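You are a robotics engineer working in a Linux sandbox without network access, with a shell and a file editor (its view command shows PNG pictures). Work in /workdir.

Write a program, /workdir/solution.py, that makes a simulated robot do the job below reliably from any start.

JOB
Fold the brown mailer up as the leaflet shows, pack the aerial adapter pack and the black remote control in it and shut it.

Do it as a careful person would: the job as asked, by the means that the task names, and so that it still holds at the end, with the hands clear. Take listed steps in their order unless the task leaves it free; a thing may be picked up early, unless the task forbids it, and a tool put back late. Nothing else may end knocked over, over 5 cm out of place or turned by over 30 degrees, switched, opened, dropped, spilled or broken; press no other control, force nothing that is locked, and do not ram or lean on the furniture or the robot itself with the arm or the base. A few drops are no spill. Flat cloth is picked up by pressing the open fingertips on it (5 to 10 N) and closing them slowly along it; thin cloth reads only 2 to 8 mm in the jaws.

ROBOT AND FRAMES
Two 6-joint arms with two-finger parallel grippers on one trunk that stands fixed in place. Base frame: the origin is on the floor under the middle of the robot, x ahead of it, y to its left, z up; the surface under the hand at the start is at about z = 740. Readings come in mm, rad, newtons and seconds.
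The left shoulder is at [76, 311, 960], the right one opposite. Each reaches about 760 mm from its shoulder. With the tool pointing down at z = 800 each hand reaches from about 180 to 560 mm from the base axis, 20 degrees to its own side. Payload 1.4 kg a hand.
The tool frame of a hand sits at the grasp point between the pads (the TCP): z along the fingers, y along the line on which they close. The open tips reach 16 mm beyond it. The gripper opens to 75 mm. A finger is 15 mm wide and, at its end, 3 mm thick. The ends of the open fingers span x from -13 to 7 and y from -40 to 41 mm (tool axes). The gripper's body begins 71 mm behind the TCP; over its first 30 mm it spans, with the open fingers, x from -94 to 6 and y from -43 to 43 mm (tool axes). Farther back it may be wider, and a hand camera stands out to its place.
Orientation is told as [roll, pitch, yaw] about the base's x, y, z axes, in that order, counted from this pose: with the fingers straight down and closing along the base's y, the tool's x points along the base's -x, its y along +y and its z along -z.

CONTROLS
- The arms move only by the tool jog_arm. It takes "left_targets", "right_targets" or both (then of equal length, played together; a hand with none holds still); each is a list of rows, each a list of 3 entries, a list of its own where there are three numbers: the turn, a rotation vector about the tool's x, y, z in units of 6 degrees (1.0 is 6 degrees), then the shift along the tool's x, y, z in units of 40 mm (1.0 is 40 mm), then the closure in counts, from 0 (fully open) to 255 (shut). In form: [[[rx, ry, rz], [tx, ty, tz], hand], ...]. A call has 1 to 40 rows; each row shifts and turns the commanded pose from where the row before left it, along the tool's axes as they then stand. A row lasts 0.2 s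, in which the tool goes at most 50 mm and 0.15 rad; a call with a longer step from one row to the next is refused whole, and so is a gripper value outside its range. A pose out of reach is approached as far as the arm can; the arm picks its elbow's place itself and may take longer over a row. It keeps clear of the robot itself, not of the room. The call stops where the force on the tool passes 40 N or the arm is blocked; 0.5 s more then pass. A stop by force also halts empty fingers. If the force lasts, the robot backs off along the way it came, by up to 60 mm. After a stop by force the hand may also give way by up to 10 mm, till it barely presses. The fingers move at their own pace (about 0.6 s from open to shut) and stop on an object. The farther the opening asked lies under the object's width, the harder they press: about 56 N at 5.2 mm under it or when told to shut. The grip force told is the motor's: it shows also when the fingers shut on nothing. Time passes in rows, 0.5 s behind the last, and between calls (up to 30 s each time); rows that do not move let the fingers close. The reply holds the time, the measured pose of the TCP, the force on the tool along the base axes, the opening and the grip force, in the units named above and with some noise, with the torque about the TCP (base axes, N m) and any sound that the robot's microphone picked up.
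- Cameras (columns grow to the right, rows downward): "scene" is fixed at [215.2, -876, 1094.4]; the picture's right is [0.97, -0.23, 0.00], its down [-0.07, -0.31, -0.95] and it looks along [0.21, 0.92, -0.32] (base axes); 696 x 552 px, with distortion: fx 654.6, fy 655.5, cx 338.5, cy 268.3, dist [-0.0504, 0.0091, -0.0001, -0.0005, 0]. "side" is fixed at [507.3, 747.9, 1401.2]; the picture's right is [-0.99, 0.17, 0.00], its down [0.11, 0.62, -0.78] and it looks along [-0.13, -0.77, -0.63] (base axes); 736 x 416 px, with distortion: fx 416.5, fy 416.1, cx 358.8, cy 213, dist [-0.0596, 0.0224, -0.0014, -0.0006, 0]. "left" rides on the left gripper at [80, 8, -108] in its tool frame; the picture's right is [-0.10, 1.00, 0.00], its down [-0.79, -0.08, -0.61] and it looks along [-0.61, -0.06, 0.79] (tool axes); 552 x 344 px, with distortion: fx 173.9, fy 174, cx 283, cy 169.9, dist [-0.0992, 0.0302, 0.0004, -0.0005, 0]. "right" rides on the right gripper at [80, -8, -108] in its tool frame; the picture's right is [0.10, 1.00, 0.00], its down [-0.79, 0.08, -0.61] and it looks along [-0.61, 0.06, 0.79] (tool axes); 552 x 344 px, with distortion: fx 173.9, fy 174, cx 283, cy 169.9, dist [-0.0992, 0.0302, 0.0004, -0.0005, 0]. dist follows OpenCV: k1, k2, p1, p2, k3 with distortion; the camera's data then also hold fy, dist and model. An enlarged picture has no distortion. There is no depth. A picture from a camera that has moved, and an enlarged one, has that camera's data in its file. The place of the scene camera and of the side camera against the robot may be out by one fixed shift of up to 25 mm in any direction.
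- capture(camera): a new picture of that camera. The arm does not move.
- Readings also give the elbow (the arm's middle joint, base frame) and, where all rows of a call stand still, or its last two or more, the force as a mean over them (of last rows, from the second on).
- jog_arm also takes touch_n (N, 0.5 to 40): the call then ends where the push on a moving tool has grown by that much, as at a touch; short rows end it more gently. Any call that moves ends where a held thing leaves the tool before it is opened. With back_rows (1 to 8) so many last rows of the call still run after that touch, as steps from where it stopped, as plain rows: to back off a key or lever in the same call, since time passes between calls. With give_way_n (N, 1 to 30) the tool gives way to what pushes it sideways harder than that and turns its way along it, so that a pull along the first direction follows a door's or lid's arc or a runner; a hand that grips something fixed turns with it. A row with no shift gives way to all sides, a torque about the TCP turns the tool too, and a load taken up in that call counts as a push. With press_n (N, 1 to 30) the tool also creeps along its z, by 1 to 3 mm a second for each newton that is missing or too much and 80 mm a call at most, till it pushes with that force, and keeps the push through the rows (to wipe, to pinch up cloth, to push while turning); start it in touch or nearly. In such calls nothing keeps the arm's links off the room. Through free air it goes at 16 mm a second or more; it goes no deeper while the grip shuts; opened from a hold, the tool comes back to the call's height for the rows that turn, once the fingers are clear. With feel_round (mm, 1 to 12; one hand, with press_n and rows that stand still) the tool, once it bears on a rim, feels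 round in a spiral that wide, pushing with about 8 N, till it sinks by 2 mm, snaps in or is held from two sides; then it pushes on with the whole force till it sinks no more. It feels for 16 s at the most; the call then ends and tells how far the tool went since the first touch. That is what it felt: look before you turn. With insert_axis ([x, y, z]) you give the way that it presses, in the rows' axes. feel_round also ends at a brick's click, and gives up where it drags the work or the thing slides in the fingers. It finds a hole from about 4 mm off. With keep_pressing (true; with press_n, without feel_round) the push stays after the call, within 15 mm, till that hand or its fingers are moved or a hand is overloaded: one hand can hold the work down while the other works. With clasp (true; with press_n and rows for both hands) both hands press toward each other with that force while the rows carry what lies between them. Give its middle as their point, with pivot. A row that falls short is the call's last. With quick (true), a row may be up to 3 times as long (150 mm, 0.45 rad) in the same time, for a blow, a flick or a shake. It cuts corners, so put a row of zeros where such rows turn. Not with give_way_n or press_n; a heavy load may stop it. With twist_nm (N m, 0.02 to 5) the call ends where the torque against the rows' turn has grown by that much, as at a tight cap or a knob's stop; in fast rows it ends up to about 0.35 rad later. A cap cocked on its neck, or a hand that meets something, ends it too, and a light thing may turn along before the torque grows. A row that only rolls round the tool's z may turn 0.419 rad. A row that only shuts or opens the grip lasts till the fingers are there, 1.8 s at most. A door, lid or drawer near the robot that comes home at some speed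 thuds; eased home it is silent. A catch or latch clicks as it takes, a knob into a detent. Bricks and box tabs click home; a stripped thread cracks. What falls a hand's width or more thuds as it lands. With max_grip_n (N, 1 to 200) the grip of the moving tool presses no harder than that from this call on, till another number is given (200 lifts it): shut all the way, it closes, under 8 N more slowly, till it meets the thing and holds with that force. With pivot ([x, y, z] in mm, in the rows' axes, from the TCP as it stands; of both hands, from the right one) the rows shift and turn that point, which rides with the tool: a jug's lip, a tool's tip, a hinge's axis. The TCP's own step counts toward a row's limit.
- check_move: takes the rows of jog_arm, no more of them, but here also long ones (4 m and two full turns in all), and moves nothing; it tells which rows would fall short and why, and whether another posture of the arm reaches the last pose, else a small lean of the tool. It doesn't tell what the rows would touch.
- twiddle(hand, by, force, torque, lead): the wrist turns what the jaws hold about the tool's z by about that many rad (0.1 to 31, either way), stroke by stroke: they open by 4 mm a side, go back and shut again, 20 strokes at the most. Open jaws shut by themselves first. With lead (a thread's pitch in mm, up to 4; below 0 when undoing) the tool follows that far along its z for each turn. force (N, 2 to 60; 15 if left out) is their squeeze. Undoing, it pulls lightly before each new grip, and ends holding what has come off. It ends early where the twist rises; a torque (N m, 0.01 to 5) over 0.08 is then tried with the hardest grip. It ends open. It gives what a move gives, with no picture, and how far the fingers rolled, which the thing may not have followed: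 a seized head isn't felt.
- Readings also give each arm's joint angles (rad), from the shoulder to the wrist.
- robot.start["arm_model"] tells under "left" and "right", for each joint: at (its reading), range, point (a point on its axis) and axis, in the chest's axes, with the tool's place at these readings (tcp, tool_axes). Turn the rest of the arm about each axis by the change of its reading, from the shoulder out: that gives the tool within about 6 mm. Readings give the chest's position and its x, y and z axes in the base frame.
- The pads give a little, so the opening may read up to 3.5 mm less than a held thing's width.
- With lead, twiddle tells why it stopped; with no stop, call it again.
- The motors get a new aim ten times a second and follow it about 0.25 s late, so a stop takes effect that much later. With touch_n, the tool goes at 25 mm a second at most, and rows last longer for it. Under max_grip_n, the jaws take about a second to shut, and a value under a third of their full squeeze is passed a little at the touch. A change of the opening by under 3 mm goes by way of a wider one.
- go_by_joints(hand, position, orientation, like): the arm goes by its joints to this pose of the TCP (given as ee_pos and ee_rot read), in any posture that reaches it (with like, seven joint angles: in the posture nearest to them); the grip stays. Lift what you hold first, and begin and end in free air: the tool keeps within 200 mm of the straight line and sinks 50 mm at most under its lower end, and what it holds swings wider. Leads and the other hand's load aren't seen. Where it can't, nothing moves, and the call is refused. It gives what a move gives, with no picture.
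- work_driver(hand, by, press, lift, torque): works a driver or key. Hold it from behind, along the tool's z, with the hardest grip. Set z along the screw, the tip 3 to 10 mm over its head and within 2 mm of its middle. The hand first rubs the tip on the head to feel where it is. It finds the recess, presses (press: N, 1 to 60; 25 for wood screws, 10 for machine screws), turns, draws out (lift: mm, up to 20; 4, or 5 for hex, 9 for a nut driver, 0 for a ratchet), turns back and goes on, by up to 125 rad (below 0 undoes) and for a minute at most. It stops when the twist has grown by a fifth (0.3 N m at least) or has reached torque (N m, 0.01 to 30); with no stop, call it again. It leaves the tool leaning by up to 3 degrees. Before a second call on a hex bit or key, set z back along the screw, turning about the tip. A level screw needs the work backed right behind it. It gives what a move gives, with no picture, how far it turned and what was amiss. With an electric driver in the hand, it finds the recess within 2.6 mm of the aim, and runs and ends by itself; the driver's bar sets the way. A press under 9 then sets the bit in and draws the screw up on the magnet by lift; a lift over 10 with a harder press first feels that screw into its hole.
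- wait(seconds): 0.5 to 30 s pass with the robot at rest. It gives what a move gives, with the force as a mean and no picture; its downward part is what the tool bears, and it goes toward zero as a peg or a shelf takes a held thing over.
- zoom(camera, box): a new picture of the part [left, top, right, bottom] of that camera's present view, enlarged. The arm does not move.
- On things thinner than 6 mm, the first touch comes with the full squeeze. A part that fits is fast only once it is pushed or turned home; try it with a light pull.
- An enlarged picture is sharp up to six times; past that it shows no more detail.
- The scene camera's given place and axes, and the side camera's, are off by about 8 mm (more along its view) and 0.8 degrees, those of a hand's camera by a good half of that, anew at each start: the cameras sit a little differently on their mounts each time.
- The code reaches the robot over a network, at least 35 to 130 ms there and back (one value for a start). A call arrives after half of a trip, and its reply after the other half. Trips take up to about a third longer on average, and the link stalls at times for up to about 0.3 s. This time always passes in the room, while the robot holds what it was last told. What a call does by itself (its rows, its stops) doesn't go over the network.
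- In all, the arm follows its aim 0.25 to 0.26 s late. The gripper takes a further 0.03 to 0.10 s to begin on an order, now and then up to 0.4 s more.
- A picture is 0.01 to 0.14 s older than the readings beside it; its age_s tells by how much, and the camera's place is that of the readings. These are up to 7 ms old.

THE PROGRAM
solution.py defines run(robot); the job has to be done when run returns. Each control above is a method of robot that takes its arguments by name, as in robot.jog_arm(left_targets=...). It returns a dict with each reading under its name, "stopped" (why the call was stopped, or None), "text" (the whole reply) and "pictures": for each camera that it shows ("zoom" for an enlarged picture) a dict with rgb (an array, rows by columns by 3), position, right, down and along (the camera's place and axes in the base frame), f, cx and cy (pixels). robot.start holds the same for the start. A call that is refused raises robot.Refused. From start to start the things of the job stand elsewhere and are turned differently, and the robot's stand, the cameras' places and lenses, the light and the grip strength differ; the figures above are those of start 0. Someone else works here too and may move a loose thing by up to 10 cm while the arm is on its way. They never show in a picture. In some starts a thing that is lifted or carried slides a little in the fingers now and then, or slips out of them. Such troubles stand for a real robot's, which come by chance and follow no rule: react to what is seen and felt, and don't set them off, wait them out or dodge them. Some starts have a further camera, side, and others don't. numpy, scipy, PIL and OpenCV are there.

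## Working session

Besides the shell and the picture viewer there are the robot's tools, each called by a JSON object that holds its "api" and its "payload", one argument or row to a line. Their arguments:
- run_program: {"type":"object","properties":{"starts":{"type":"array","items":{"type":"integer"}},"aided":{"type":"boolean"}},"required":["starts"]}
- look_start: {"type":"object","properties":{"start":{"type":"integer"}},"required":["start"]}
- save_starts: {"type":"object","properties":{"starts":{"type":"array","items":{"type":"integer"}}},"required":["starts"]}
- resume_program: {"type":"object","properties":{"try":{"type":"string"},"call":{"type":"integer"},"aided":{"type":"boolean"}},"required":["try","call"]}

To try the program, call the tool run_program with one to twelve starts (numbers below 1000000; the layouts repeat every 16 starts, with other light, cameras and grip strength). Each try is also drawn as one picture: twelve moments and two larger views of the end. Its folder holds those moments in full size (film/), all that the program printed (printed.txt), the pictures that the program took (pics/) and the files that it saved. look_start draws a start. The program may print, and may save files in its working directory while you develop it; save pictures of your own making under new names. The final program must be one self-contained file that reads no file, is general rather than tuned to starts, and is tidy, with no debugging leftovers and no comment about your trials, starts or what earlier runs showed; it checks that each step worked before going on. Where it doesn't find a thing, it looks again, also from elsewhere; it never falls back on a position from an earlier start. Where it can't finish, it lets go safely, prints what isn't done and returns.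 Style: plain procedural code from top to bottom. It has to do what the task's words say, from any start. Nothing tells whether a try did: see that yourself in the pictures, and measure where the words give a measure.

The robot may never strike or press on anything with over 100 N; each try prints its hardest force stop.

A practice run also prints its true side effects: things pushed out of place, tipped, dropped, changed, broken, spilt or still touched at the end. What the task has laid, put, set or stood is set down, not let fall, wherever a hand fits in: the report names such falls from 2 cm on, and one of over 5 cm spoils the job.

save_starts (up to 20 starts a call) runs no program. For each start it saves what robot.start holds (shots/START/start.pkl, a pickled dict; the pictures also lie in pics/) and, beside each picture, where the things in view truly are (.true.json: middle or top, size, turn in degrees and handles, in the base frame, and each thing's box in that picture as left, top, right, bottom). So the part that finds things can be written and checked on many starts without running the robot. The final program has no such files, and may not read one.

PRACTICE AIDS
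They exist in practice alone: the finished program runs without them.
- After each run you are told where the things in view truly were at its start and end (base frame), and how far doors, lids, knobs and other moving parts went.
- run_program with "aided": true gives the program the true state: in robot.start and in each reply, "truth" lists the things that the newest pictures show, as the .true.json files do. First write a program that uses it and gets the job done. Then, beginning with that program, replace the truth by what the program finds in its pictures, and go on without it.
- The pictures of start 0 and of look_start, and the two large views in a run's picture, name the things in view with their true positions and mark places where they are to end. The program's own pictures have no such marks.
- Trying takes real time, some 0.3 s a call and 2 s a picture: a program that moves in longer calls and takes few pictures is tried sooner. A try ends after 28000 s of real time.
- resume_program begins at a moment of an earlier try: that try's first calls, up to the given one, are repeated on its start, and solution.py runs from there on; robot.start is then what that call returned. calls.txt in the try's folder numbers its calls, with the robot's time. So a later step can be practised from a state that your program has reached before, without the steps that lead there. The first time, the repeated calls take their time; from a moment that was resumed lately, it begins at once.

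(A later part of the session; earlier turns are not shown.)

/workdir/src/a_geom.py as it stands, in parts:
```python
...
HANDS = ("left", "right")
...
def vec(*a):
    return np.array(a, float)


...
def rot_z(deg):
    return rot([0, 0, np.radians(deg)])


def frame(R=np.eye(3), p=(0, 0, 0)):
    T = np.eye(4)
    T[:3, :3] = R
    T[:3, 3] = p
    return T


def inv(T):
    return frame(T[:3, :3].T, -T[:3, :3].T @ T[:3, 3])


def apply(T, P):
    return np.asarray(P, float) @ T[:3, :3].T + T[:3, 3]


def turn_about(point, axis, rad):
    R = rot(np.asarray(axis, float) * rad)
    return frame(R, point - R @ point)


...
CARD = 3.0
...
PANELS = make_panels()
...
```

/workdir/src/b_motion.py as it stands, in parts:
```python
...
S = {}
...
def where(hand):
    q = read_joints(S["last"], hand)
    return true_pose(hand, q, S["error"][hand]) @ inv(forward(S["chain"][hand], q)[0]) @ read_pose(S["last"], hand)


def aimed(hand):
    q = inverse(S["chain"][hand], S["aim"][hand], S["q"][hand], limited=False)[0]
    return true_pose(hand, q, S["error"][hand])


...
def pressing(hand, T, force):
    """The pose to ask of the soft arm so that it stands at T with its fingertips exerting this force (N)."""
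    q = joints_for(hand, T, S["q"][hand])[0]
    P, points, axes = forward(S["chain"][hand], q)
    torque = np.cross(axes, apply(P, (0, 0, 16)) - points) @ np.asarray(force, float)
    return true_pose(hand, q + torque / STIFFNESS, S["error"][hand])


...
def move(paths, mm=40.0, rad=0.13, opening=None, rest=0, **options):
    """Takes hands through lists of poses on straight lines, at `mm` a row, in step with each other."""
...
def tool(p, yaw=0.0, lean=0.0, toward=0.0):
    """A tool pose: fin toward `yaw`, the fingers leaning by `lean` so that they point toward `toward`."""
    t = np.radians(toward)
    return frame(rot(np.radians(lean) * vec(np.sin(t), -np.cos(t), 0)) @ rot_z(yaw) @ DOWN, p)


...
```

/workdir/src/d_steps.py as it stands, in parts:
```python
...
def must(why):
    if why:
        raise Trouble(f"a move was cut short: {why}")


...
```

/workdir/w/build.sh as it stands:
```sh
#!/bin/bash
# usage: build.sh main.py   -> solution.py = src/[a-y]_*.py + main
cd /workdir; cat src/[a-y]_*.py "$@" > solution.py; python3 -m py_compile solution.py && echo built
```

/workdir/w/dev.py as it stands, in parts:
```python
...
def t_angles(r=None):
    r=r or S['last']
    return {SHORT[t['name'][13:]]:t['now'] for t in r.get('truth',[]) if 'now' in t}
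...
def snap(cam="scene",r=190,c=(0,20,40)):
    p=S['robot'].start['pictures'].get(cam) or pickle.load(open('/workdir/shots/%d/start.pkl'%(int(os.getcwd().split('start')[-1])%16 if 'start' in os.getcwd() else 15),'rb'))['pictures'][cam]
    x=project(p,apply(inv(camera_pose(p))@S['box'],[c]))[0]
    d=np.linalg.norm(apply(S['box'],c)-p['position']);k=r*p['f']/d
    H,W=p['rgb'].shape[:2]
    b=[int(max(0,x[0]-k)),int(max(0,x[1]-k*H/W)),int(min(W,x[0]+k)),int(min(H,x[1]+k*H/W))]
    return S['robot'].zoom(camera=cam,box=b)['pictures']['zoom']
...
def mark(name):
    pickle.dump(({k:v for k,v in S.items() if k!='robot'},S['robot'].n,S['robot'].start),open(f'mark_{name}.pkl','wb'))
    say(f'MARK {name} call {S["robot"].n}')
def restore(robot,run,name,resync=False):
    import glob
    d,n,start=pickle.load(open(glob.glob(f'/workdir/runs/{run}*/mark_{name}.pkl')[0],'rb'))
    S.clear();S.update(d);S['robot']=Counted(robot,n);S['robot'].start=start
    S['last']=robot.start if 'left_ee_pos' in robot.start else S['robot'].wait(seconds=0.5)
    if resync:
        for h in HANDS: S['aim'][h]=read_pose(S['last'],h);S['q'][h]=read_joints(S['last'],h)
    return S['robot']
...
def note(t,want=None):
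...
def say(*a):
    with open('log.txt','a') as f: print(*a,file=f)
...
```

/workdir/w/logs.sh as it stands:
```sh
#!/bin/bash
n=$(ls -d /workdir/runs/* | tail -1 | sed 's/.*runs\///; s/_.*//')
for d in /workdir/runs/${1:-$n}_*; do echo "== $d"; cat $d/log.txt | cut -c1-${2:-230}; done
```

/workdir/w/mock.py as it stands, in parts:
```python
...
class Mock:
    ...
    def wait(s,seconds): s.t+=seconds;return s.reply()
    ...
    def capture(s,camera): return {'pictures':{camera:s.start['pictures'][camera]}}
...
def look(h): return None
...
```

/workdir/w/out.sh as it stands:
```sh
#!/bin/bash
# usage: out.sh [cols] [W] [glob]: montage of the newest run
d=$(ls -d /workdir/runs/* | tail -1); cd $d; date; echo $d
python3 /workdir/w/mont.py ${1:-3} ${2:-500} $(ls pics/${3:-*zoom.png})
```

```bash
cd /workdir && python3 w/mont.py 3 500 runs/002_start0/pics/00[1-6]_zoom.png; cat w/mont.py; python3 - <<E
import json,glob
seen=set()
for f in glob.glob('shots/15/pics/*.true.json'):
  for x in json.load(open(f))['things']:
    if x['name'] not in seen: seen.add(x['name']); print(x['name'],x.get('shut_open'),x.get('handles'))
E
```

```text
import sys,cv2,numpy as np,os
def mont(files,out,cols=3,W=640):
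    ims=[]
    for f in files:
        im=cv2.imread(f); im=cv2.resize(im,(W,int(im.shape[0]*W/im.shape[1])),interpolation=cv2.INTER_AREA)
        cv2.putText(im,os.path.basename(f)[:-4],(5,18),0,0.55,(0,255,255),1); ims.append(im)
    rows=[]
    for i in range(0,len(ims),cols):
        r=ims[i:i+cols];H=max(x.shape[0] for x in r)
        r=[np.pad(x,((0,H-x.shape[0]),(0,0),(0,0))) for x in r]
        while len(r)<cols:r.append(np.zeros_like(r[0]))
        rows.append(np.hstack(r))
    cv2.imwrite(out,np.vstack(rows))
if __name__=='__main__':
    mont(sys.argv[3:],'/workdir/w/m.png',int(sys.argv[1]),int(sys.argv[2]))
brown mailer None None
aerial adapter pack None None
brown mailer inside None None
black remote control None None
brown mailer right inner wall [90.0, 0.0] [[307.0, -237.0, 741.0]]
brown mailer right wall top [90.0, 0.0] None
brown mailer right outer wall [90.0, 0.0] None
brown mailer left outer wall [90.0, 0.0] None
brown mailer left wall top [90.0, 0.0] None
brown mailer right back ear [90.0, 0.0] [[386.0, -150.0, 741.0]]
brown mailer left back ear [90.0, 0.0] [[374.0, 118.0, 741.0]]
brown mailer left inner wall [90.0, 0.0] [[288.0, 197.0, 741.0]]
brown mailer right front ear [90.0, 0.0] [[220.0, -158.0, 741.0]]
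brown mailer left front ear [90.0, 0.0] [[209.0, 111.0, 741.0]]
brown mailer back wall [90.0, 0.0] None
brown mailer left lid wing [90.0, 0.0] [[478.0, 116.0, 741.0]]
```

View /workdir/w/m.png

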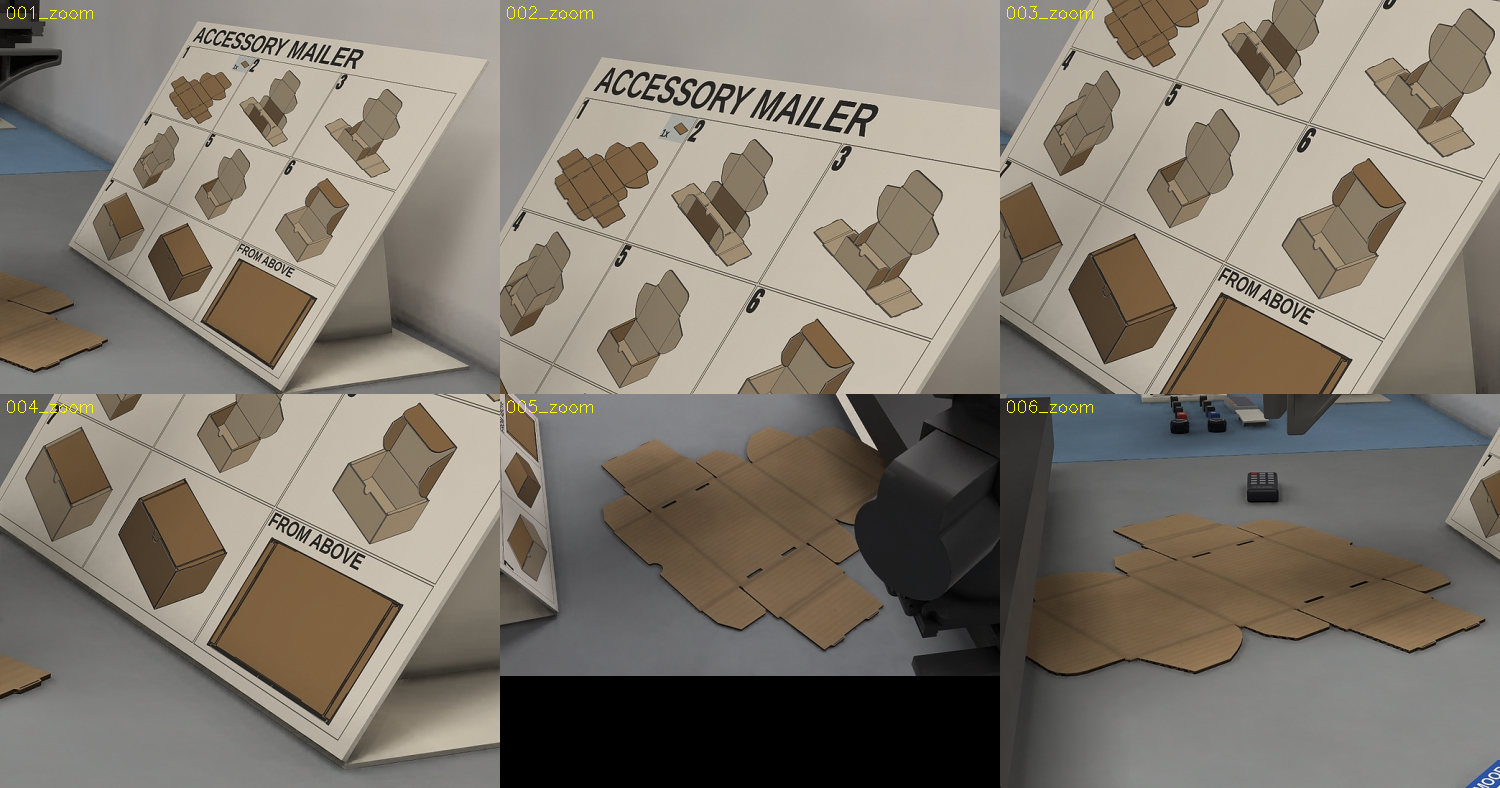

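```bash
cd /workdir && cat > src/e_fold.py <<'E'

# ---------------------------------------------------------------- folding
# Places and directions are in the mailer's frame here, mirrored in u while S["flip"] is -1.


def tip(p, yaw, lean, toward, opening=0):
    """The tool's pose with its fingertips at p; with an opening, the lower fingertip."""
    if S["flip"] < 0:
        p, yaw, toward = (-p[0], p[1], p[2]), 180 - yaw, 180 - toward
    R = tool((0, 0, 0), yaw, lean, toward)[:3, :3]
    return S["box"] @ frame(R, p - R @ vec(0, -np.sign(R[2, 1]) * opening / 2, 16))


def pushing(hand, T, force):
    return pressing(hand, T, S["box"][:3, :3] @ (vec(S["flip"], 1, 1) * force))


def pinned(hand, u, v, yaw, lean, toward, force=(0, 0, -9)):
    """The poses by which a shut hand comes down on the card and holds it."""
    T = tip((u, v, CARD + 2), yaw, lean, toward)
    return [frame(p=(0, 0, 25)) @ T, T, pushing(hand, T, force)]


def on_flap(hinge, out, r, angle, off=0.0):
    """The point r from a crease, `off` behind the flap that lay toward `out` and is turned up by `angle`."""
    a, d = np.radians(angle), rot_z(out)[:, 0]
    return vec(*hinge, CARD / 2) + d * (r * np.cos(a) + off * np.sin(a)) + vec(0, 0, r * np.sin(a) - off * np.cos(a))


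def edge_lift(hand, hinge, out, length, yaw, angle, push, bend):
    """The poses by which a finger's pad takes the edge of a flat flap up, so that the flap stays a little raised.
    It pushes against the edge with `push` N; `bend` N across the flap make its crease give."""
    def at(r, a, off=0.0):
        return tip(on_flap(hinge, out, r, a, off), yaw, 11, out + 180, 48)

    def bearing(a, inward, up):
        force = on_flap(hinge, out, -inward, a, -up) - on_flap(hinge, out, 0, a)
        return pushing(hand, at(length - 1, a), force)
    path = [at(length + 14, 0, -18), at(length + 12, 0, 8), at(length - 10, 0, 8), bearing(0, push / 2, -6), bearing(0, push, -6)]
    path += [bearing(angle * t, push, min(bend + 2, 20 * t)) for t in (0.03, 0.08, 0.15, 0.25, 0.4, 0.6, 0.8, 1.0)]
    return path, [at(length + 8, angle - 3), at(length + 25, angle - 8)]
E
cat > w/e10.py <<'E'
def main(robot):
    robot=restore(robot,'020','sv',True);S['flip']=1
    L,R=HANDS
    path,off=edge_lift(R,(-35,-56.5),-90,62.9,0,45,9,2.7)
    move({L:[tip((-35,-10,60),0,40,-90)],R:[frame(p=(0,0,30))@path[0]]},opening={R:48,L:0});look(R)
    move({L:pinned(L,-35,-10,0,40,-90,(0,0,-18))},mm=20);note('held')
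    move({R:path[:5]},mm=9);note('push')
    for p in path[5:]:
        move({R:[p]},mm=5);note(' up')
    snap()
    move({R:off},mm=12);note('off')
    path,off=edge_lift(L,(0,56.5),90,228.8,0,38,6,0.9)
    move({L:[tip((-35,-10,30),0,40,-90),tip((-35,100,80),0,20,-90),frame(p=(0,0,30))@path[0]],R:[tip((0,-140,80),0,20,90),tip((0,-100,80),0,40,90),tip((0,0,50),0,48,90)]},opening={L:48,R:0});look(L)
    move({R:pinned(R,0,0,0,48,90,(0,0,-14))},mm=20);note('held')
    move({L:path[:5]},mm=9);note('push')
    for p in path[5:]:
        move({L:[p]},mm=8);note(' up')
    snap()
    move({L:off},mm=12);look(L);note('off');snap();mark('lifted')
E
w/build.sh w/dev.py w/e10.py
```

```text
built
```

{"api": "resume_program", "payload": {
  "try": "018_start15",
  "call": 52,
  "aided": true
}}

```text
start 15: the program ran to its end; ended at 124 s after 30 calls; force stops 0; side effects: kit box is still touched; picture: runs/029_start15/film.png
truly, at the start (base frame, mm): brown mailer middle [297.0, -20.0, 741.0], turned -88.0 degrees; aerial adapter pack middle [283.0, -416.0, 750.0], turned 65.0 degrees; brown mailer inside top [301.0, -20.0, 743.0], turned -88.0 degrees; black remote control middle [354.0, 287.0, 749.0], turned -84.0 degrees; brown mailer right inner wall middle [306.0, -214.0, 741.0], turned to 0.0 degrees (shut 90.0, open 0.0); brown mailer right wall top middle [304.0, -179.0, 741.0], turned to 0.0 degrees (shut 90.0, open 0.0); brown mailer right outer wall middle [303.0, -145.0, 741.0], turned to -0.0 degrees (shut 90.0, open 0.0); brown mailer left outer wall middle [292.0, 105.0, 741.0], turned to -0.0 degrees (shut 90.0, open 0.0); brown mailer left wall top middle [290.0, 140.0, 741.0], turned to 0.0 degrees (shut 90.0, open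 0.0); brown mailer right back ear middle [389.0, -131.0, 741.0], turned to 0.0 degrees (shut 90.0, open 0.0); brown mailer left back ear middle [379.0, 99.0, 741.0], turned to 0.0 degrees (shut 90.0, open 0.0); brown mailer left inner wall middle [289.0, 174.0, 741.0], turned to 0.0 degrees (shut 90.0, open 0.0); brown mailer right front ear middle [216.0, -138.0, 741.0], turned to -0.0 degrees (shut 90.0, open 0.0); brown mailer left front ear middle [206.0, 91.0, 741.0], turned to -0.0 degrees (shut 90.0, open 0.0); brown mailer back wall middle [385.0, -16.0, 741.0], turned to -0.0 degrees (shut 90.0, open 0.0); brown mailer left lid wing middle [467.0, 93.0, 741.0], turned to 0.0 degrees (shut 90.0, open 0.0)
truly, at the end (base frame, mm): brown mailer middle [382.0, -82.0, 741.0], turned -11.0 degrees; aerial adapter pack middle [283.0, -416.0, 750.0], turned 65.0 degrees; brown mailer inside top [382.0, -79.0, 743.0], turned -11.0 degrees; black remote control middle [354.0, 287.0, 749.0], turned -84.0 degrees; brown mailer front wall middle [365.0, -169.0, 742.0], turned to 0.3 degrees (shut 90.0, open 0.0); brown mailer back wall middle [398.0, 4.0, 742.0], turned to 0.1 degrees (shut 90.0, open 0.0); brown mailer right outer wall middle [504.0, -106.0, 742.0], turned to 0.4 degrees (shut 90.0, open 0.0); brown mailer right front ear middle [478.0, -189.0, 742.0], turned to 0.1 degrees (shut 90.0, open 0.0); brown mailer left outer wall middle [259.0, -59.0, 742.0], turned to 0.1 degrees (shut 90.0, open 0.0); brown mailer left front ear middle [252.0, -146.0, 742.0], turned to 0.1 degrees (shut 90.0, open 0.0); brown mailer tuck flap middle [430.0, 170.0, 742.0], turned to 0.3 degrees (shut 90.0, open 0.0); brown mailer right back ear middle [511.0, -19.0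, 742.0], turned to 0.2 degrees (shut 90.0, open 0.0); brown mailer right wall top middle [539.0, -113.0, 742.0], turned to 0.0 degrees (shut 90.0, open 0.0); brown mailer left back ear middle [285.0, 24.0, 742.0], turned to 0.2 degrees (shut 90.0, open 0.0); brown mailer lid middle [415.0, 89.0, 742.0], turned to -0.2 degrees (shut 90.0, open 0.0); brown mailer left wall top middle [225.0, -52.0, 742.0], turned to -0.0 degrees (shut 90.0, open 0.0)
truly, parts that move: brown mailer right inner wall turns from 90 (shut) to 0 (open) degrees: 0 at the start, 0 to 0 on the way, 0 at the end; brown mailer right wall top turns from 90 (shut) to 0 (open) degrees: 0 at the start, 0 to 0 on the way, 0 at the end; brown mailer right outer wall turns from 90 (shut) to 0 (open) degrees: -0 at the start, -0 to 0.4 on the way, 0.4 at the end; brown mailer left outer wall turns from 90 (shut) to 0 (open) degrees: -0 at the start, -0 to 0.1 on the way, 0.1 at the end; brown mailer left wall top turns from 90 (shut) to 0 (open) degrees: 0 at the start, 0 to 0 on the way, -0 at the end; brown mailer right back ear turns from 90 (shut) to 0 (open) degrees: 0 at the start, 0 to 0.2 on the way, 0.2 at the end; brown mailer left back ear turns from 90 (shut) to 0 (open) degrees: 0 at the start, 0 to 0.2 on the way, 0.2 at the end; brown mailer left inner wall turns from 90 (shut) to 0 (open) degrees: 0 at the start, 0 to 0 on the way, -0 at the end
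```

```bash
cd /workdir && w/logs.sh; w/out.sh
```

```text
== /workdir/runs/029_start15
held t=90 L[-33 -9  3]F[1 2 19]w0 R[-33 -109  55]F[1 1 0]w48 off0,0,1,z0,t0 
push t=94 L[-33 -9  3]F[1 2 19]w0 R[-31 -91  5]F[0 -6 3]w48 off0,0,1,z0,t0 
 up t=95 L[-33 -9  3]F[0 2 19]w0 R[-30 -91 10]F[-1 -7 -3]w48 off0,0,1,z0,t0 front=4
 up t=96 L[-33 -9  3]F[2 3 20]w0 R[-30 -90 13]F[0 -6 -2]w48 off0,0,1,z0,t0 front=7
 up t=97 L[-33 -9  3]F[1 2 20]w0 R[-18 -56 33]F[-1 0 0]w48 off0,0,1,z0,t0 
 up t=98 L[-33 -9  3]F[1 2 19]w0 R[-15 -49 41]F[1 0 1]w48 off0,0,1,z0,t0 
 up t=99 L[-33 -9  3]F[0 2 19]w0 R[-17 -48 45]F[-1 -1 -2]w48 off0,0,1,z0,t0 
 up t=100 L[-33 -9  3]F[0 2 19]w0 R[-18 -46 52]F[1 0 -1]w48 off0,0,1,z0,t0 
 up t=101 L[-33 -9  3]F[1 2 19]w0 R[-19 -42 58]F[0 0 0]w48 off0,0,1,z0,t0 
 up t=102 L[-33 -9  3]F[0 1 20]w0 R[-24 -39 60]F[0 0 0]w48 off0,0,1,z0,t0 
off t=104 L[-33 -9  3]F[1 3 19]w0 R[-31 -102  60]F[0 1 -1]w48 off0,0,1,z0,t0 
held t=109 L[2 275 56]F[-2 0 0]w47 R[1 -5 1]F[0 -1 14]w0 off-2,6,-0,z0,t0 
push t=112 L[3 262  4]F[-2 4 4]w48 R[1 -5 1]F[0 -2 14]w0 off-2,6,-0,z0,t0 
 up t=114 L[3 262 10]F[1 6 -3]w48 R[1 -5 1]F[0 -2 14]w0 off-2,6,-0,z0,t0 
 up t=115 L[3 262 18]F[0 6 -1]w48 R[1 -5 1]F[-2 -2 13]w0 off-2,6,-0,z0,t0 
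 up t=116 L[4 261 31]F[0 6 0]w48 R[1 -5 1]F[0 -1 13]w0 off-2,6,-0,z0,t0 back=4 lid=4
 up t=117 L[3 258 47]F[0 6 -1]w48 R[1 -5 1]F[-1 -2 13]w0 off-2,6,-0,z0,t0 back=5 lid=6
 up t=118 L[3 253 69]F[1 6 0]w48 R[1 -5 1]F[-1 -1 14]w0 off-2,6,-0,z0,t0 back=8 lid=10 tuck=4
 up t=119 L[0 214 98]F[-1 0 0]w48 R[1 -5 1]F[1 -1 12]w0 off-1,5,-0,z0,t0 
 up t=121 L[0 200 122]F[0 0 -1]w48 R[1 -5 1]F[-1 -1 14]w0 off-2,6,-0,z0,t0 
 up t=122 L[0 184 146]F[-1 0 -1]w48 R[1 -5 1]F[1 -1 12]w0 off-2,6,-0,z0,t0 
off t=124 L[2 249 132]F[1 0 0]w48 R[1 -5 1]F[-1 -1 13]w0 off-2,6,-0,z0,t0 
MARK lifted call 51
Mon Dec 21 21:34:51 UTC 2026
/workdir/runs/029_start15
```

```bash
cd /workdir && cat > w/e10.py <<'E'
def main(robot):
    robot=restore(robot,'020','sv',True);S['flip']=1
    L,R=HANDS
    path,off=edge_lift(R,(-35,-56.5),-90,62.9,0,45,9,2.7)
    move({L:[tip((-35,-10,60),0,40,-90)],R:[frame(p=(0,0,30))@path[0]]},opening={R:48,L:0});look(R)
    move({L:pinned(L,-35,-10,0,40,-90,(0,-3,-22))},mm=20);note('held')
    for H in (10,14,18):
        path,off=edge_lift(R,(-35,-56.5),-90,62.9,0,45,H,2.7)
        move({R:path[:5]},mm=9);note('push %d'%H)
        move({R:path[5:9]},mm=6);note(' up')
        a=t_angles()['front']
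        if a>5:
            robot.wait(seconds=3);S['last']=robot.wait(seconds=.5);note(' waited')
            move({R:path[9:]},mm=6);note(' up')
        move({R:off},mm=12);note('off')
        if t_angles()['front']>8: break
    snap()
E
w/build.sh w/dev.py w/e10.py
```

```text
built
```

{"api": "resume_program", "payload": {
  "try": "018_start15",
  "call": 52,
  "aided": true
}}

```text
start 15: the program ran to its end; ended at 114 s after 13 calls; force stops 0; side effects: kit box is still touched; picture: runs/030_start15/film.png
truly, at the start (base frame, mm): brown mailer middle [297.0, -20.0, 741.0], turned -88.0 degrees; aerial adapter pack middle [283.0, -416.0, 750.0], turned 65.0 degrees; brown mailer inside top [301.0, -20.0, 743.0], turned -88.0 degrees; black remote control middle [354.0, 287.0, 749.0], turned -84.0 degrees; brown mailer right inner wall middle [306.0, -214.0, 741.0], turned to 0.0 degrees (shut 90.0, open 0.0); brown mailer right wall top middle [304.0, -179.0, 741.0], turned to 0.0 degrees (shut 90.0, open 0.0); brown mailer right outer wall middle [303.0, -145.0, 741.0], turned to -0.0 degrees (shut 90.0, open 0.0); brown mailer left outer wall middle [292.0, 105.0, 741.0], turned to -0.0 degrees (shut 90.0, open 0.0); brown mailer left wall top middle [290.0, 140.0, 741.0], turned to 0.0 degrees (shut 90.0, open 0.0); brown mailer right back ear middle [389.0, -131.0, 741.0], turned to 0.0 degrees (shut 90.0, open 0.0); brown mailer left back ear middle [379.0, 99.0, 741.0], turned to 0.0 degrees (shut 90.0, open 0.0); brown mailer left inner wall middle [289.0, 174.0, 741.0], turned to 0.0 degrees (shut 90.0, open 0.0); brown mailer right front ear middle [216.0, -138.0, 741.0], turned to -0.0 degrees (shut 90.0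, open 0.0); brown mailer left front ear middle [206.0, 91.0, 741.0], turned to -0.0 degrees (shut 90.0, open 0.0); brown mailer back wall middle [385.0, -16.0, 741.0], turned to -0.0 degrees (shut 90.0, open 0.0); brown mailer left lid wing middle [467.0, 93.0, 741.0], turned to 0.0 degrees (shut 90.0, open 0.0)
truly, at the end (base frame, mm): brown mailer middle [383.0, -88.0, 741.0], turned -10.0 degrees; aerial adapter pack middle [283.0, -416.0, 750.0], turned 65.0 degrees; brown mailer inside top [384.0, -84.0, 743.0], turned -10.0 degrees; black remote control middle [354.0, 287.0, 749.0], turned -84.0 degrees; brown mailer front wall middle [368.0, -174.0, 741.0], turned to 0.0 degrees (shut 90.0, open 0.0); brown mailer back wall middle [399.0, -1.0, 741.0], turned to 0.0 degrees (shut 90.0, open 0.0); brown mailer left outer wall middle [260.0, -66.0, 742.0], turned to 0.0 degrees (shut 90.0, open 0.0); brown mailer left front ear middle [255.0, -153.0, 742.0], turned to 0.1 degrees (shut 90.0, open 0.0); brown mailer left back ear middle [286.0, 18.0, 742.0], turned to 0.1 degrees (shut 90.0, open 0.0); brown mailer left wall top middle [226.0, -59.0, 742.0], turned to 0.0 degrees (shut 90.0, open 0.0); brown mailer right outer wall middle [506.0, -111.0, 741.0], turned to 0.0 degrees (shut 90.0, open 0.0); brown mailer left inner wall middle [192.0, -53.0, 742.0], turned to -0.0 degrees (shut 90.0, open 0.0); brown mailer right front ear middle [481.0, -194.0, 742.0], turned to 0.1 degrees (shut 90.0, open 0.0); brown mailer right back ear middle [512.0, -24.0, 742.0], turned to 0.1 degrees (shut 90.0, open 0.0); brown mailer lid middle [415.0, 83.0, 742.0], turned to 0.0 degrees (shut 90.0, open 0.0); brown mailer left lid wing middle [311.0, 103.0, 742.0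], turned to 0.2 degrees (shut 90.0, open 0.0)
truly, parts that move: brown mailer right inner wall turns from 90 (shut) to 0 (open) degrees: 0 at the start, 0 to 0 on the way, 0 at the end; brown mailer right wall top turns from 90 (shut) to 0 (open) degrees: 0 at the start, 0 to 0 on the way, 0 at the end; brown mailer right outer wall turns from 90 (shut) to 0 (open) degrees: -0 at the start, -0 to -0 on the way, 0 at the end; brown mailer left outer wall turns from 90 (shut) to 0 (open) degrees: -0 at the start, -0 to -0 on the way, 0 at the end; brown mailer left wall top turns from 90 (shut) to 0 (open) degrees: 0 at the start, 0 to 0 on the way, 0 at the end; brown mailer right back ear turns from 90 (shut) to 0 (open) degrees: 0 at the start, 0 to 0.1 on the way, 0.1 at the end; brown mailer left back ear turns from 90 (shut) to 0 (open) degrees: 0 at the start, 0 to 0.1 on the way, 0.1 at the end; brown mailer left inner wall turns from 90 (shut) to 0 (open) degrees: 0 at the start, 0 to 0 on the way, -0 at the end
```

```bash
cd /workdir && w/logs.sh; w/out.sh
```

```text
== /workdir/runs/030_start15
held t=90 L[-34 -9  2]F[1 4 22]w0 R[-32 -108  54]F[1 -1 -1]w48 off0,0,1,z0,t0 
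push 10 t=94 L[-34 -9  2]F[0 5 24]w0 R[-31 -91  5]F[-1 -7 2]w48 off0,0,1,z0,t0 
 up t=96 L[-34 -9  2]F[1 5 23]w0 R[-16 -47 40]F[0 0 1]w48 off0,0,1,z0,t0 
off t=97 L[-34 -10  3]F[0 5 23]w0 R[-33 -102  61]F[1 1 0]w48 off0,0,1,z0,t0 
push 14 t=101 L[-34 -9  3]F[0 4 22]w0 R[-31 -90  5]F[0 -10  1]w48 off0,0,1,z0,t0 
 up t=103 L[-34 -10  3]F[0 6 24]w0 R[-12 -33 48]F[1 0 -1]w48 off0,0,1,z0,t0 
off t=105 L[-34 -10  3]F[1 5 23]w0 R[-31 -101  60]F[1 2 -1]w48 off0,0,1,z0,t0 
push 18 t=110 L[-34 -9  3]F[-1 5 23]w0 R[-32 -89  6]F[-1 -13  1]w49 off0,0,1,z0,t0 
 up t=112 L[-34 -10  2]F[0 5 23]w0 R[-9 -18 58]F[0 0 0]w48 off0,0,1,z0,t0 
off t=114 L[-34 -10  2]F[0 5 23]w0 R[-33 -101  60]F[-1 0 0]w48 off0,0,1,z0,t0 
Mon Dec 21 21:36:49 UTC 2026
/workdir/runs/030_start15
```

```bash
cd /workdir && python3 - <<'E'
s=open('src/e_fold.py').read()
i=s.index('def edge_lift')
s=s[:i]+'''def edge_lift(hand, panel, spot, out, yaw, angle, push, bend):
    """The poses by which a finger's pad takes a flat panel up by its edge, which faces `out` at `spot`, and those
    by which it lets go. It pushes against the edge with `push` N; `bend` N across the panel make its crease give."""
    n = rot_z(out)[:, 0]

    def turned(a):
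        return turn_about(vec(*PANELS[panel][1], CARD / 2), vec(*PANELS[panel][2], 0), np.radians(a))

    def at(a, off, up=0.0):
        return tip(apply(turned(a), vec(*spot, CARD / 2 + up) + off * n), yaw, 11, out + 180, 48)

    def bearing(a, inward, up):
        return pushing(hand, at(a, -1), turned(a)[:3, :3] @ (vec(0, 0, up) - inward * n))
    path = [at(0, 14, 18), at(0, 12, -8), at(0, -10, -8), bearing(0, push / 2, -6), bearing(0, push, -6)]
    path += [bearing(angle * t, push, min(bend + 2, 20 * t)) for t in (0.03, 0.08, 0.15, 0.25, 0.4, 0.6, 0.8, 1.0)]
    return path, [at(angle - 3, 8), at(angle - 8, 25)]
'''
open('src/e_fold.py','w').write(s)
E
cat > w/e10.py <<'E'
def main(robot):
    robot=restore(robot,'020','sv',True);S['flip']=1
    L,R=HANDS
    S['box']=S['box']@frame(rot_z(1))
    path,off=edge_lift(L,'back',(-98,216.3),110,20,40,12,1.4)
    move({R:[tip((-20,0,60),0,45,90)],L:[tip((0,150,60),0,0,0)]},opening={R:0,L:0});look(L)
    move({R:pinned(R,-20,0,0,45,90,(0,4,-25))},mm=20);note('held')
    for N in (0,10,25):
        P=lambda v:pushing(L,tip((0,v,3 if N else 10),0,0,0),(0,0,-N))
        move({L:[tip((0,180,10),0,0,0),P(180)]},mm=15)
        for v in (230,260,210,150):
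            move({L:[P(v)]},mm=6);F=np.array(S['last']['left_wrist_force'])@S['box'][:3,:3];say(N,v,apply(inv(S['box'])@where(L),(0,0,16)),F)
        move({L:[pushing(L,tip((0,180,10),0,0,0),(0,0,-N)),tip((0,180,30),0,0,0)]},mm=15)
    move({L:[frame(p=(0,0,20))@path[0]]},opening={L:48});look(L)
    move({L:path[:5]},mm=9);note('push')
    for p in path[5:]:
        move({L:[p]},mm=8);note(' up')
    snap()
    move({L:off},mm=12);look(L);note('off')
E
w/build.sh w/dev.py w/e10.py
```

```text
built
```

{"api": "resume_program", "payload": {
  "try": "018_start15",
  "call": 52,
  "aided": true
}}

```text
start 15: the program ran to its end; ended at 144 s after 35 calls; force stops 0; side effects: kit box is still touched; picture: runs/031_start15/film.png
truly, at the start (base frame, mm): brown mailer middle [297.0, -20.0, 741.0], turned -88.0 degrees; aerial adapter pack middle [283.0, -416.0, 750.0], turned 65.0 degrees; brown mailer inside top [301.0, -20.0, 743.0], turned -88.0 degrees; black remote control middle [354.0, 287.0, 749.0], turned -84.0 degrees; brown mailer right inner wall middle [306.0, -214.0, 741.0], turned to 0.0 degrees (shut 90.0, open 0.0); brown mailer right wall top middle [304.0, -179.0, 741.0], turned to 0.0 degrees (shut 90.0, open 0.0); brown mailer right outer wall middle [303.0, -145.0, 741.0], turned to -0.0 degrees (shut 90.0, open 0.0); brown mailer left outer wall middle [292.0, 105.0, 741.0], turned to -0.0 degrees (shut 90.0, open 0.0); brown mailer left wall top middle [290.0, 140.0, 741.0], turned to 0.0 degrees (shut 90.0, open 0.0); brown mailer right back ear middle [389.0, -131.0, 741.0], turned to 0.0 degrees (shut 90.0, open 0.0); brown mailer left back ear middle [379.0, 99.0, 741.0], turned to 0.0 degrees (shut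 90.0, open 0.0); brown mailer left inner wall middle [289.0, 174.0, 741.0], turned to 0.0 degrees (shut 90.0, open 0.0); brown mailer right front ear middle [216.0, -138.0, 741.0], turned to -0.0 degrees (shut 90.0, open 0.0); brown mailer left front ear middle [206.0, 91.0, 741.0], turned to -0.0 degrees (shut 90.0, open 0.0); brown mailer back wall middle [385.0, -16.0, 741.0], turned to -0.0 degrees (shut 90.0, open 0.0); brown mailer left lid wing middle [467.0, 93.0, 741.0], turned to 0.0 degrees (shut 90.0, open 0.0)
truly, at the end (base frame, mm): brown mailer middle [384.0, -88.0, 741.0], turned -10.0 degrees; aerial adapter pack middle [283.0, -416.0, 750.0], turned 65.0 degrees; brown mailer inside top [384.0, -84.0, 743.0], turned -10.0 degrees; black remote control middle [354.0, 287.0, 749.0], turned -84.0 degrees; brown mailer front wall middle [368.0, -174.0, 742.0], turned to 0.1 degrees (shut 90.0, open 0.0); brown mailer back wall middle [400.0, -1.0, 741.0], turned to 0.0 degrees (shut 90.0, open 0.0); brown mailer left outer wall middle [261.0, -65.0, 741.0], turned to 0.0 degrees (shut 90.0, open 0.0); brown mailer left lid wing middle [312.0, 103.0, 742.0], turned to 0.7 degrees (shut 90.0, open 0.0); brown mailer left front ear middle [255.0, -152.0, 742.0], turned to 0.1 degrees (shut 90.0, open 0.0); brown mailer left back ear middle [286.0, 18.0, 742.0], turned to 0.1 degrees (shut 90.0, open 0.0); brown mailer left wall top middle [226.0, -59.0, 742.0], turned to -0.0 degrees (shut 90.0, open 0.0); brown mailer right outer wall middle [506.0, -110.0, 741.0], turned to 0.0 degrees (shut 90.0, open 0.0); brown mailer right front ear middle [481.0, -194.0, 742.0], turned to 0.1 degrees (shut 90.0, open 0.0); brown mailer lid middle [415.0, 84.0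, 742.0], turned to 0.2 degrees (shut 90.0, open 0.0); brown mailer right back ear middle [512.0, -23.0, 742.0], turned to 0.1 degrees (shut 90.0, open 0.0); brown mailer tuck flap middle [430.0, 165.0, 742.0], turned to -0.3 degrees (shut 90.0, open 0.0)
truly, parts that move: brown mailer right inner wall turns from 90 (shut) to 0 (open) degrees: 0 at the start, 0 to 0 on the way, 0 at the end; brown mailer right wall top turns from 90 (shut) to 0 (open) degrees: 0 at the start, 0 to 0 on the way, 0 at the end; brown mailer right outer wall turns from 90 (shut) to 0 (open) degrees: -0 at the start, -0 to -0 on the way, 0 at the end; brown mailer left outer wall turns from 90 (shut) to 0 (open) degrees: -0 at the start, -0 to -0 on the way, 0 at the end; brown mailer left wall top turns from 90 (shut) to 0 (open) degrees: 0 at the start, 0 to 0 on the way, -0 at the end; brown mailer right back ear turns from 90 (shut) to 0 (open) degrees: 0 at the start, 0 to 0.1 on the way, 0.1 at the end; brown mailer left back ear turns from 90 (shut) to 0 (open) degrees: 0 at the start, 0 to 0.1 on the way, 0.1 at the end; brown mailer left inner wall turns from 90 (shut) to 0 (open) degrees: 0 at the start, 0 to 0 on the way, -0 at the end
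```

```bash
cd /workdir && w/logs.sh; w/out.sh
```

```text
== /workdir/runs/031_start15
held t=90 L[3 149 63]F[0 0 0]w0 R[-19 -3  0]F[0 -3 25]w0 off0,0,-0,z0,t0 
0 230 [  0.9 227.9   8.9] [ 2.6 -0.5 -1.1]
0 260 [  0.3 257.8   9.4] [ 0.7 -0.2 -0.2]
0 210 [  3.1 209.9  12.3] [-1.6 -0.5  0. ]
0 150 [  4.1 149.9  12.5] [-1.4  0.8  0.1]
10 230 [  1.  192.2   2.9] [ 1.3 -5.6  7.9]
10 260 [  1.7 222.6   2.4] [ 0.9 -5.7  8. ]
10 210 [  0.8 217.5   2.4] [-0.8  1.9 10.6]
10 150 [ -1.9 195.9   3.2] [-0.5  6.   9.4]
25 230 [ -2.1 185.6   0.3] [-0.1 -6.6 22.1]
25 260 [ -0.8 187.2   0.1] [ -0.2 -11.6  20.5]
25 210 [ -1.6 183.7   0.6] [-0.4 -2.2 24.4]
25 150 [ -2.4 177.9   1. ] [ 1.6  3.7 26. ]
push t=133 L[-85 191  5]F[-3 8 2]w49 R[-19 -3  0]F[0 -3 23]w0 off1,0,-0,z0,t0 
 up t=134 L[-85 191 11]F[-3 10 -1]w49 R[-19 -3  0]F[0 -4 23]w0 off1,0,-0,z0,t0 
 up t=135 L[-85 190 19]F[-4 9 -1]w49 R[-19 -3  0]F[0 -4 22]w0 off1,0,-0,z0,t0 back=3
 up t=136 L[-85 189 28]F[-4 8 -2]w49 R[-19 -3  0]F[0 -4 23]w0 off1,0,-0,z0,t0 back=5 lid=5 wing-=4
 up t=137 L[-85 187 40]F[-4 8 0]w49 R[-19 -3  0]F[0 -4 22]w0 off1,0,-0,z0,t0 back=7 lid=8 wing-=5
 up t=138 L[-85 183 55]F[-4 8 1]w49 R[-19 -3  0]F[-1 -4 23]w0 off1,0,-0,z0,t0 back=10 lid=12 wing-=5
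 up t=139 L[-57 134 92]F[-3 0 0]w47 R[-19 -3  0]F[0 -5 25]w0 off1,0,-0,z0,t0 
 up t=140 L[-58 122 107]F[-1 0 0]w47 R[-19 -3  0]F[0 -4 23]w0 off1,0,-0,z0,t0 
 up t=142 L[-59 113 120]F[1 0 1]w47 R[-19 -3  0]F[1 -4 23]w0 off1,0,-0,z0,t0 
off t=144 L[-96 188 102]F[1 0 0]w47 R[-19 -3  0]F[1 -4 23]w0 off1,0,-0,z0,t0 
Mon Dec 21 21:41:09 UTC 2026
/workdir/runs/031_start15
```

```bash
cd /workdir && cat > w/e10.py <<'E'
def main(robot):
    robot=restore(robot,'020','sv',True);S['flip']=1
    L,R=HANDS
    S['box']=S['box']@frame(rot_z(1))
    def st(t):
        w=inv(S['box'])@where(R);p=apply(w,(0,-np.sign(w[2,1])*24,16));a=t_angles()['front']
        say(t,f"t={S['last']['time_s']:.1f} v={p[1]:.1f} z={p[2]:.1f} a={a:.1f} slip={p[2]-62.9*np.sin(np.radians(a)):.1f}",np.array(S['last']['right_wrist_force'])@S['box'][:3,:3])
    path,off=edge_lift(R,'front',(-35,-119.4),-90,0,45,9,2.7)
    move({L:[tip((-35,-10,60),0,40,-90)],R:[frame(p=(0,0,30))@path[0]]},opening={R:48,L:0});look(R)
    move({L:pinned(L,-35,-10,0,40,-90,(0,-3,-22))},mm=20)
    for H in (9,16):
        path,off=edge_lift(R,'front',(-35,-119.4),-90,0,45,H,2.7)
        move({R:path[:5]},mm=9);st('push')
        move({R:path[5:6]},mm=9);st('up')
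        for k in range(2):
            S['last']=robot.wait(seconds=3);st(' wait')
        for k in range(1,12):
            move({R:[frame(p=(0,0,1.5*k))@path[5]]},mm=9);st(' more')
            if t_angles()['front']<0.5: break
        move({R:off},mm=25)
    path,off=edge_lift(R,'front',(-35,-119.4),-90,0,45,12,2.7)
    move({R:path[:5]},mm=9);st('push')
    move({R:[path[8],path[11]]},mm=45);st('fast')
    move({R:off},mm=25);st('off')
    path,off=edge_lift(L,'back',(-98,216.3),110,20,45,10,1.4)
    move({L:[tip((-35,-10,40),0,40,-90),tip((-35,100,80),0,20,-90),frame(p=(0,0,30))@path[0]],R:[tip((0,-140,80),0,20,90),tip((0,-100,80),0,40,90),tip((-20,0,50),0,48,90)]},opening={L:48,R:0});look(L)
    move({R:pinned(R,-20,0,0,45,90,(0,4,-22))},mm=20)
    move({L:path[:5]},mm=9);note('push')
    move({L:[path[8],path[10],path[11],path[12]]},mm=45);note('fast')
    move({L:off},mm=25);look(L);note('off')
E
w/build.sh w/dev.py w/e10.py
```

```text
built
```

{"api": "resume_program", "payload": {
  "try": "018_start15",
  "call": 52,
  "aided": true
}}

```text
start 15: the program ran to its end; ended at 147 s after 39 calls; force stops 0; side effects: kit box is still touched; picture: runs/032_start15/film.png
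truly, at the start (base frame, mm): brown mailer middle [297.0, -20.0, 741.0], turned -88.0 degrees; aerial adapter pack middle [283.0, -416.0, 750.0], turned 65.0 degrees; brown mailer inside top [301.0, -20.0, 743.0], turned -88.0 degrees; black remote control middle [354.0, 287.0, 749.0], turned -84.0 degrees; brown mailer right inner wall middle [306.0, -214.0, 741.0], turned to 0.0 degrees (shut 90.0, open 0.0); brown mailer right wall top middle [304.0, -179.0, 741.0], turned to 0.0 degrees (shut 90.0, open 0.0); brown mailer right outer wall middle [303.0, -145.0, 741.0], turned to -0.0 degrees (shut 90.0, open 0.0); brown mailer left outer wall middle [292.0, 105.0, 741.0], turned to -0.0 degrees (shut 90.0, open 0.0); brown mailer left wall top middle [290.0, 140.0, 741.0], turned to 0.0 degrees (shut 90.0, open 0.0); brown mailer right back ear middle [389.0, -131.0, 741.0], turned to 0.0 degrees (shut 90.0, open 0.0); brown mailer left back ear middle [379.0, 99.0, 741.0], turned to 0.0 degrees (shut 90.0, open 0.0); brown mailer left inner wall middle [289.0, 174.0, 741.0], turned to 0.0 degrees (shut 90.0, open 0.0); brown mailer right front ear middle [216.0, -138.0, 741.0], turned to -0.0 degrees (shut 90.0, open 0.0); brown mailer left front ear middle [206.0, 91.0, 741.0], turned to -0.0 degrees (shut 90.0, open 0.0); brown mailer back wall middle [385.0, -16.0, 741.0], turned to -0.0 degrees (shut 90.0, open 0.0); brown mailer left lid wing middle [467.0, 93.0, 741.0], turned to 0.0 degrees (shut 90.0, open 0.0)
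truly, at the end (base frame, mm): brown mailer middle [381.0, -82.0, 741.0], turned -11.0 degrees; aerial adapter pack middle [283.0, -416.0, 750.0], turned 65.0 degrees; brown mailer inside top [382.0, -78.0, 743.0], turned -11.0 degrees; black remote control middle [354.0, 287.0, 749.0], turned -84.0 degrees; brown mailer front wall middle [365.0, -168.0, 742.0], turned to 0.1 degrees (shut 90.0, open 0.0); brown mailer back wall middle [398.0, 5.0, 741.0], turned to 0.0 degrees (shut 90.0, open 0.0); brown mailer left outer wall middle [259.0, -58.0, 742.0], turned to 0.1 degrees (shut 90.0, open 0.0); brown mailer left front ear middle [252.0, -145.0, 742.0], turned to 0.1 degrees (shut 90.0, open 0.0); brown mailer left lid wing middle [311.0, 109.0, 742.0], turned to 0.2 degrees (shut 90.0, open 0.0); brown mailer right outer wall middle [504.0, -106.0, 742.0], turned to 0.1 degrees (shut 90.0, open 0.0); brown mailer right front ear middle [478.0, -189.0, 742.0], turned to 0.1 degrees (shut 90.0, open 0.0); brown mailer left wall top middle [224.0, -52.0, 742.0], turned to 0.0 degrees (shut 90.0, open 0.0); brown mailer left back ear middle [285.0, 25.0, 742.0], turned to 0.2 degrees (shut 90.0, open 0.0); brown mailer lid middle [414.0, 89.0, 742.0], turned to 0.0 degrees (shut 90.0, open 0.0); brown mailer right back ear middle [511.0, -19.0, 742.0], turned to 0.2 degrees (shut 90.0, open 0.0); brown mailer right wall top middle [538.0, -112.0, 742.0], turned to 0.0 degrees (shut 90.0, open 0.0)
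truly, parts that move: brown mailer right inner wall turns from 90 (shut) to 0 (open) degrees: 0 at the start, 0 to 0 on the way, 0 at the end; brown mailer right wall top turns from 90 (shut) to 0 (open) degrees: 0 at the start, 0 to 0 on the way, 0 at the end; brown mailer right outer wall turns from 90 (shut) to 0 (open) degrees: -0 at the start, -0 to 0.1 on the way, 0.1 at the end; brown mailer left outer wall turns from 90 (shut) to 0 (open) degrees: -0 at the start, -0 to 0.1 on the way, 0.1 at the end; brown mailer left wall top turns from 90 (shut) to 0 (open) degrees: 0 at the start, 0 to 0 on the way, 0 at the end; brown mailer right back ear turns from 90 (shut) to 0 (open) degrees: 0 at the start, 0 to 0.2 on the way, 0.2 at the end; brown mailer left back ear turns from 90 (shut) to 0 (open) degrees: 0 at the start, 0 to 0.2 on the way, 0.2 at the end; brown mailer left inner wall turns from 90 (shut) to 0 (open) degrees: 0 at the start, 0 to 0 on the way, -0 at the end
```

```bash
cd /workdir && w/logs.sh
```

```text
== /workdir/runs/032_start15
push t=93.8 v=-114.3 z=0.6 a=0.0 slip=0.6 [ 1.4 -5.9  1.3]
up t=94.8 v=-113.9 z=5.4 a=3.9 slip=1.2 [-0.  -7.1 -2.1]
 wait t=98.3 v=-114.0 z=5.3 a=3.9 slip=1.1 [-0.4 -6.8 -2. ]
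 wait t=101.9 v=-114.0 z=5.4 a=4.0 slip=1.0 [-0.9 -7.4 -1.8]
 more t=102.7 v=-113.7 z=6.7 a=5.4 slip=0.8 [ 0.1 -5.8 -1.9]
 more t=103.5 v=-88.6 z=15.0 a=0.5 slip=14.5 [ 1.3  0.6 -1.7]
 more t=104.2 v=-82.0 z=19.0 a=0.5 slip=18.5 [ 0.2 -0.8  0.2]
 more t=105.1 v=-82.2 z=19.7 a=0.5 slip=19.1 [ 0.6  0.1 -0.4]
 more t=105.9 v=-81.6 z=21.0 a=0.5 slip=20.5 [ 0.6  0.2 -0.8]
 more t=106.6 v=-81.9 z=23.1 a=0.5 slip=22.5 [0.2 0.3 0.2]
 more t=107.4 v=-81.1 z=24.1 a=0.5 slip=23.6 [ 0.3  1.  -0.4]
 more t=108.2 v=-80.7 z=25.7 a=0.5 slip=25.1 [ 0.8  0.7 -0.8]
 more t=109.0 v=-80.9 z=27.1 a=0.5 slip=26.5 [ 1.3 -0.4 -0.1]
 more t=109.8 v=-80.8 z=28.0 a=0.5 slip=27.4 [ 1.5 -0.1 -1.1]
 more t=110.5 v=-81.0 z=29.7 a=0.5 slip=29.2 [ 1.   0.2 -1.6]
push t=115.8 v=-112.6 z=1.2 a=0.5 slip=0.7 [ -1.2 -11.5   0.6]
up t=116.8 v=-111.8 z=7.4 a=5.4 slip=1.5 [  1.6 -10.6  -2.4]
 wait t=120.3 v=-111.9 z=7.1 a=5.4 slip=1.2 [  0.5 -11.   -1.4]
 wait t=123.9 v=-111.9 z=7.2 a=5.5 slip=1.2 [  1.3 -11.6  -2.2]
 more t=124.7 v=-111.9 z=7.4 a=5.6 slip=1.3 [  0.1 -10.   -2. ]
 more t=125.5 v=-111.5 z=10.0 a=8.0 slip=1.2 [ -0.5 -10.7  -1.2]
 more t=126.2 v=-111.3 z=11.1 a=8.9 slip=1.3 [ -0.8 -11.   -1.9]
 more t=127.0 v=-111.2 z=11.8 a=9.7 slip=1.2 [ -0.7 -11.1  -2. ]
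 more t=127.8 v=-60.6 z=24.9 a=0.0 slip=24.9 [ 0.2 -0.4 -1.3]
push t=132.9 v=-113.4 z=0.8 a=0.1 slip=0.7 [-0.2 -7.6 -0.7]
fast t=133.9 v=-59.5 z=50.7 a=0.0 slip=50.7 [ 0.6  0.3 -0.5]
off t=135.1 v=-125.9 z=57.6 a=0.0 slip=57.6 [0.3 0.2 0.2]
push t=144 L[-88 197  4]F[-3 8 3]w48 R[-18 -4  1]F[0 -3 20]w0 off-3,6,-1,z0,t0 
fast t=146 L[-63 113 125]F[3 -1 0]w48 R[-18 -4  1]F[1 -2 20]w0 off-3,6,-1,z0,t0 
off t=147 L[-95 179 116]F[2 -1 0]w48 R[-18 -4  1]F[0 -2 19]w0 off-3,6,-1,z0,t0 
```

```bash
cd /workdir
cat >> src/e_fold.py <<'E'


def fold_back_wall(folder, holder):
    lift, leave = edge_lift(folder, "back", (-98, 216.3), 110, 20, 36, 19, 2)
    hold = pinned(holder, -20, -10, 0, 48, 90, (0, 5, -22))
    must(move({holder: [frame(p=(0, 0, 30)) @ hold[0]], folder: [frame(p=(0, 0, 30)) @ lift[0]]}, opening={holder: 0, folder: 48}))
    must(move({holder: hold}, mm=20))
    must(move({folder: lift[:5]}, mm=10)); note("push")
    must(move({folder: lift[5:]}, mm=10)); note("up")
    must(move({folder: leave + [tip((-60, 310, 70), 0, 30, -90), tip((0, 320, 40), 0, 55, -90), tip((0, 305, 8), 0, 55, -90)]}, mm=25, opening={folder: 48}))
    must(move({holder: pinned(holder, -20, -10, 0, 48, 90, (0, 0, -8))[2:], folder: [aimed(folder)]}, mm=20, opening={folder: 0}))
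    note("held"); snap()
    under = [(272, 8, 55), (258, 28, 68), (195, 85, 80), (140, 65, 78)]
    must(move({folder: [tip((0, v, w), 0, lean, -90) for v, w, lean in under]}, mm=15))
    note("under"); snap()

    def push(a):
        return tip(on_flap((0, 56.5), 90, 48, a, 5), 0, np.interp(a, (45, 90, 130, 172), (75, 68, 42, 12)), -90)
    must(move({folder: [push(a) for a in range(48, 129, 16)]}, mm=15))
    note("128"); snap()
    must(move({holder: [tip((-20, -15, 14), 0, 52, 90), tip((-20, -190, 25), 0, 52, 90), tip((-20, -230, 90), 0, 40, 90)]}))
    note("let go")
    must(move({folder: [push(a) for a in (142, 156, 170, 180)]}, mm=12, rest=1))
    note("flat"); snap()
    must(move({folder: [push(a) for a in range(160, 79, -16)] + [tip((0, 150, 70), 0, 60, -90)]}, mm=15))
    note("back"); snap()
E
cat > w/e10.py <<'E'
def main(robot):
    robot=restore(robot,'020','sv',True);S['flip']=1
    L,R=HANDS
    S['box']=S['box']@frame(rot_z(1))
    robot.capture(camera='side')
    fold_back_wall(L,R);mark('back')
E
w/build.sh w/dev.py w/e10.py
```

```text
built
```

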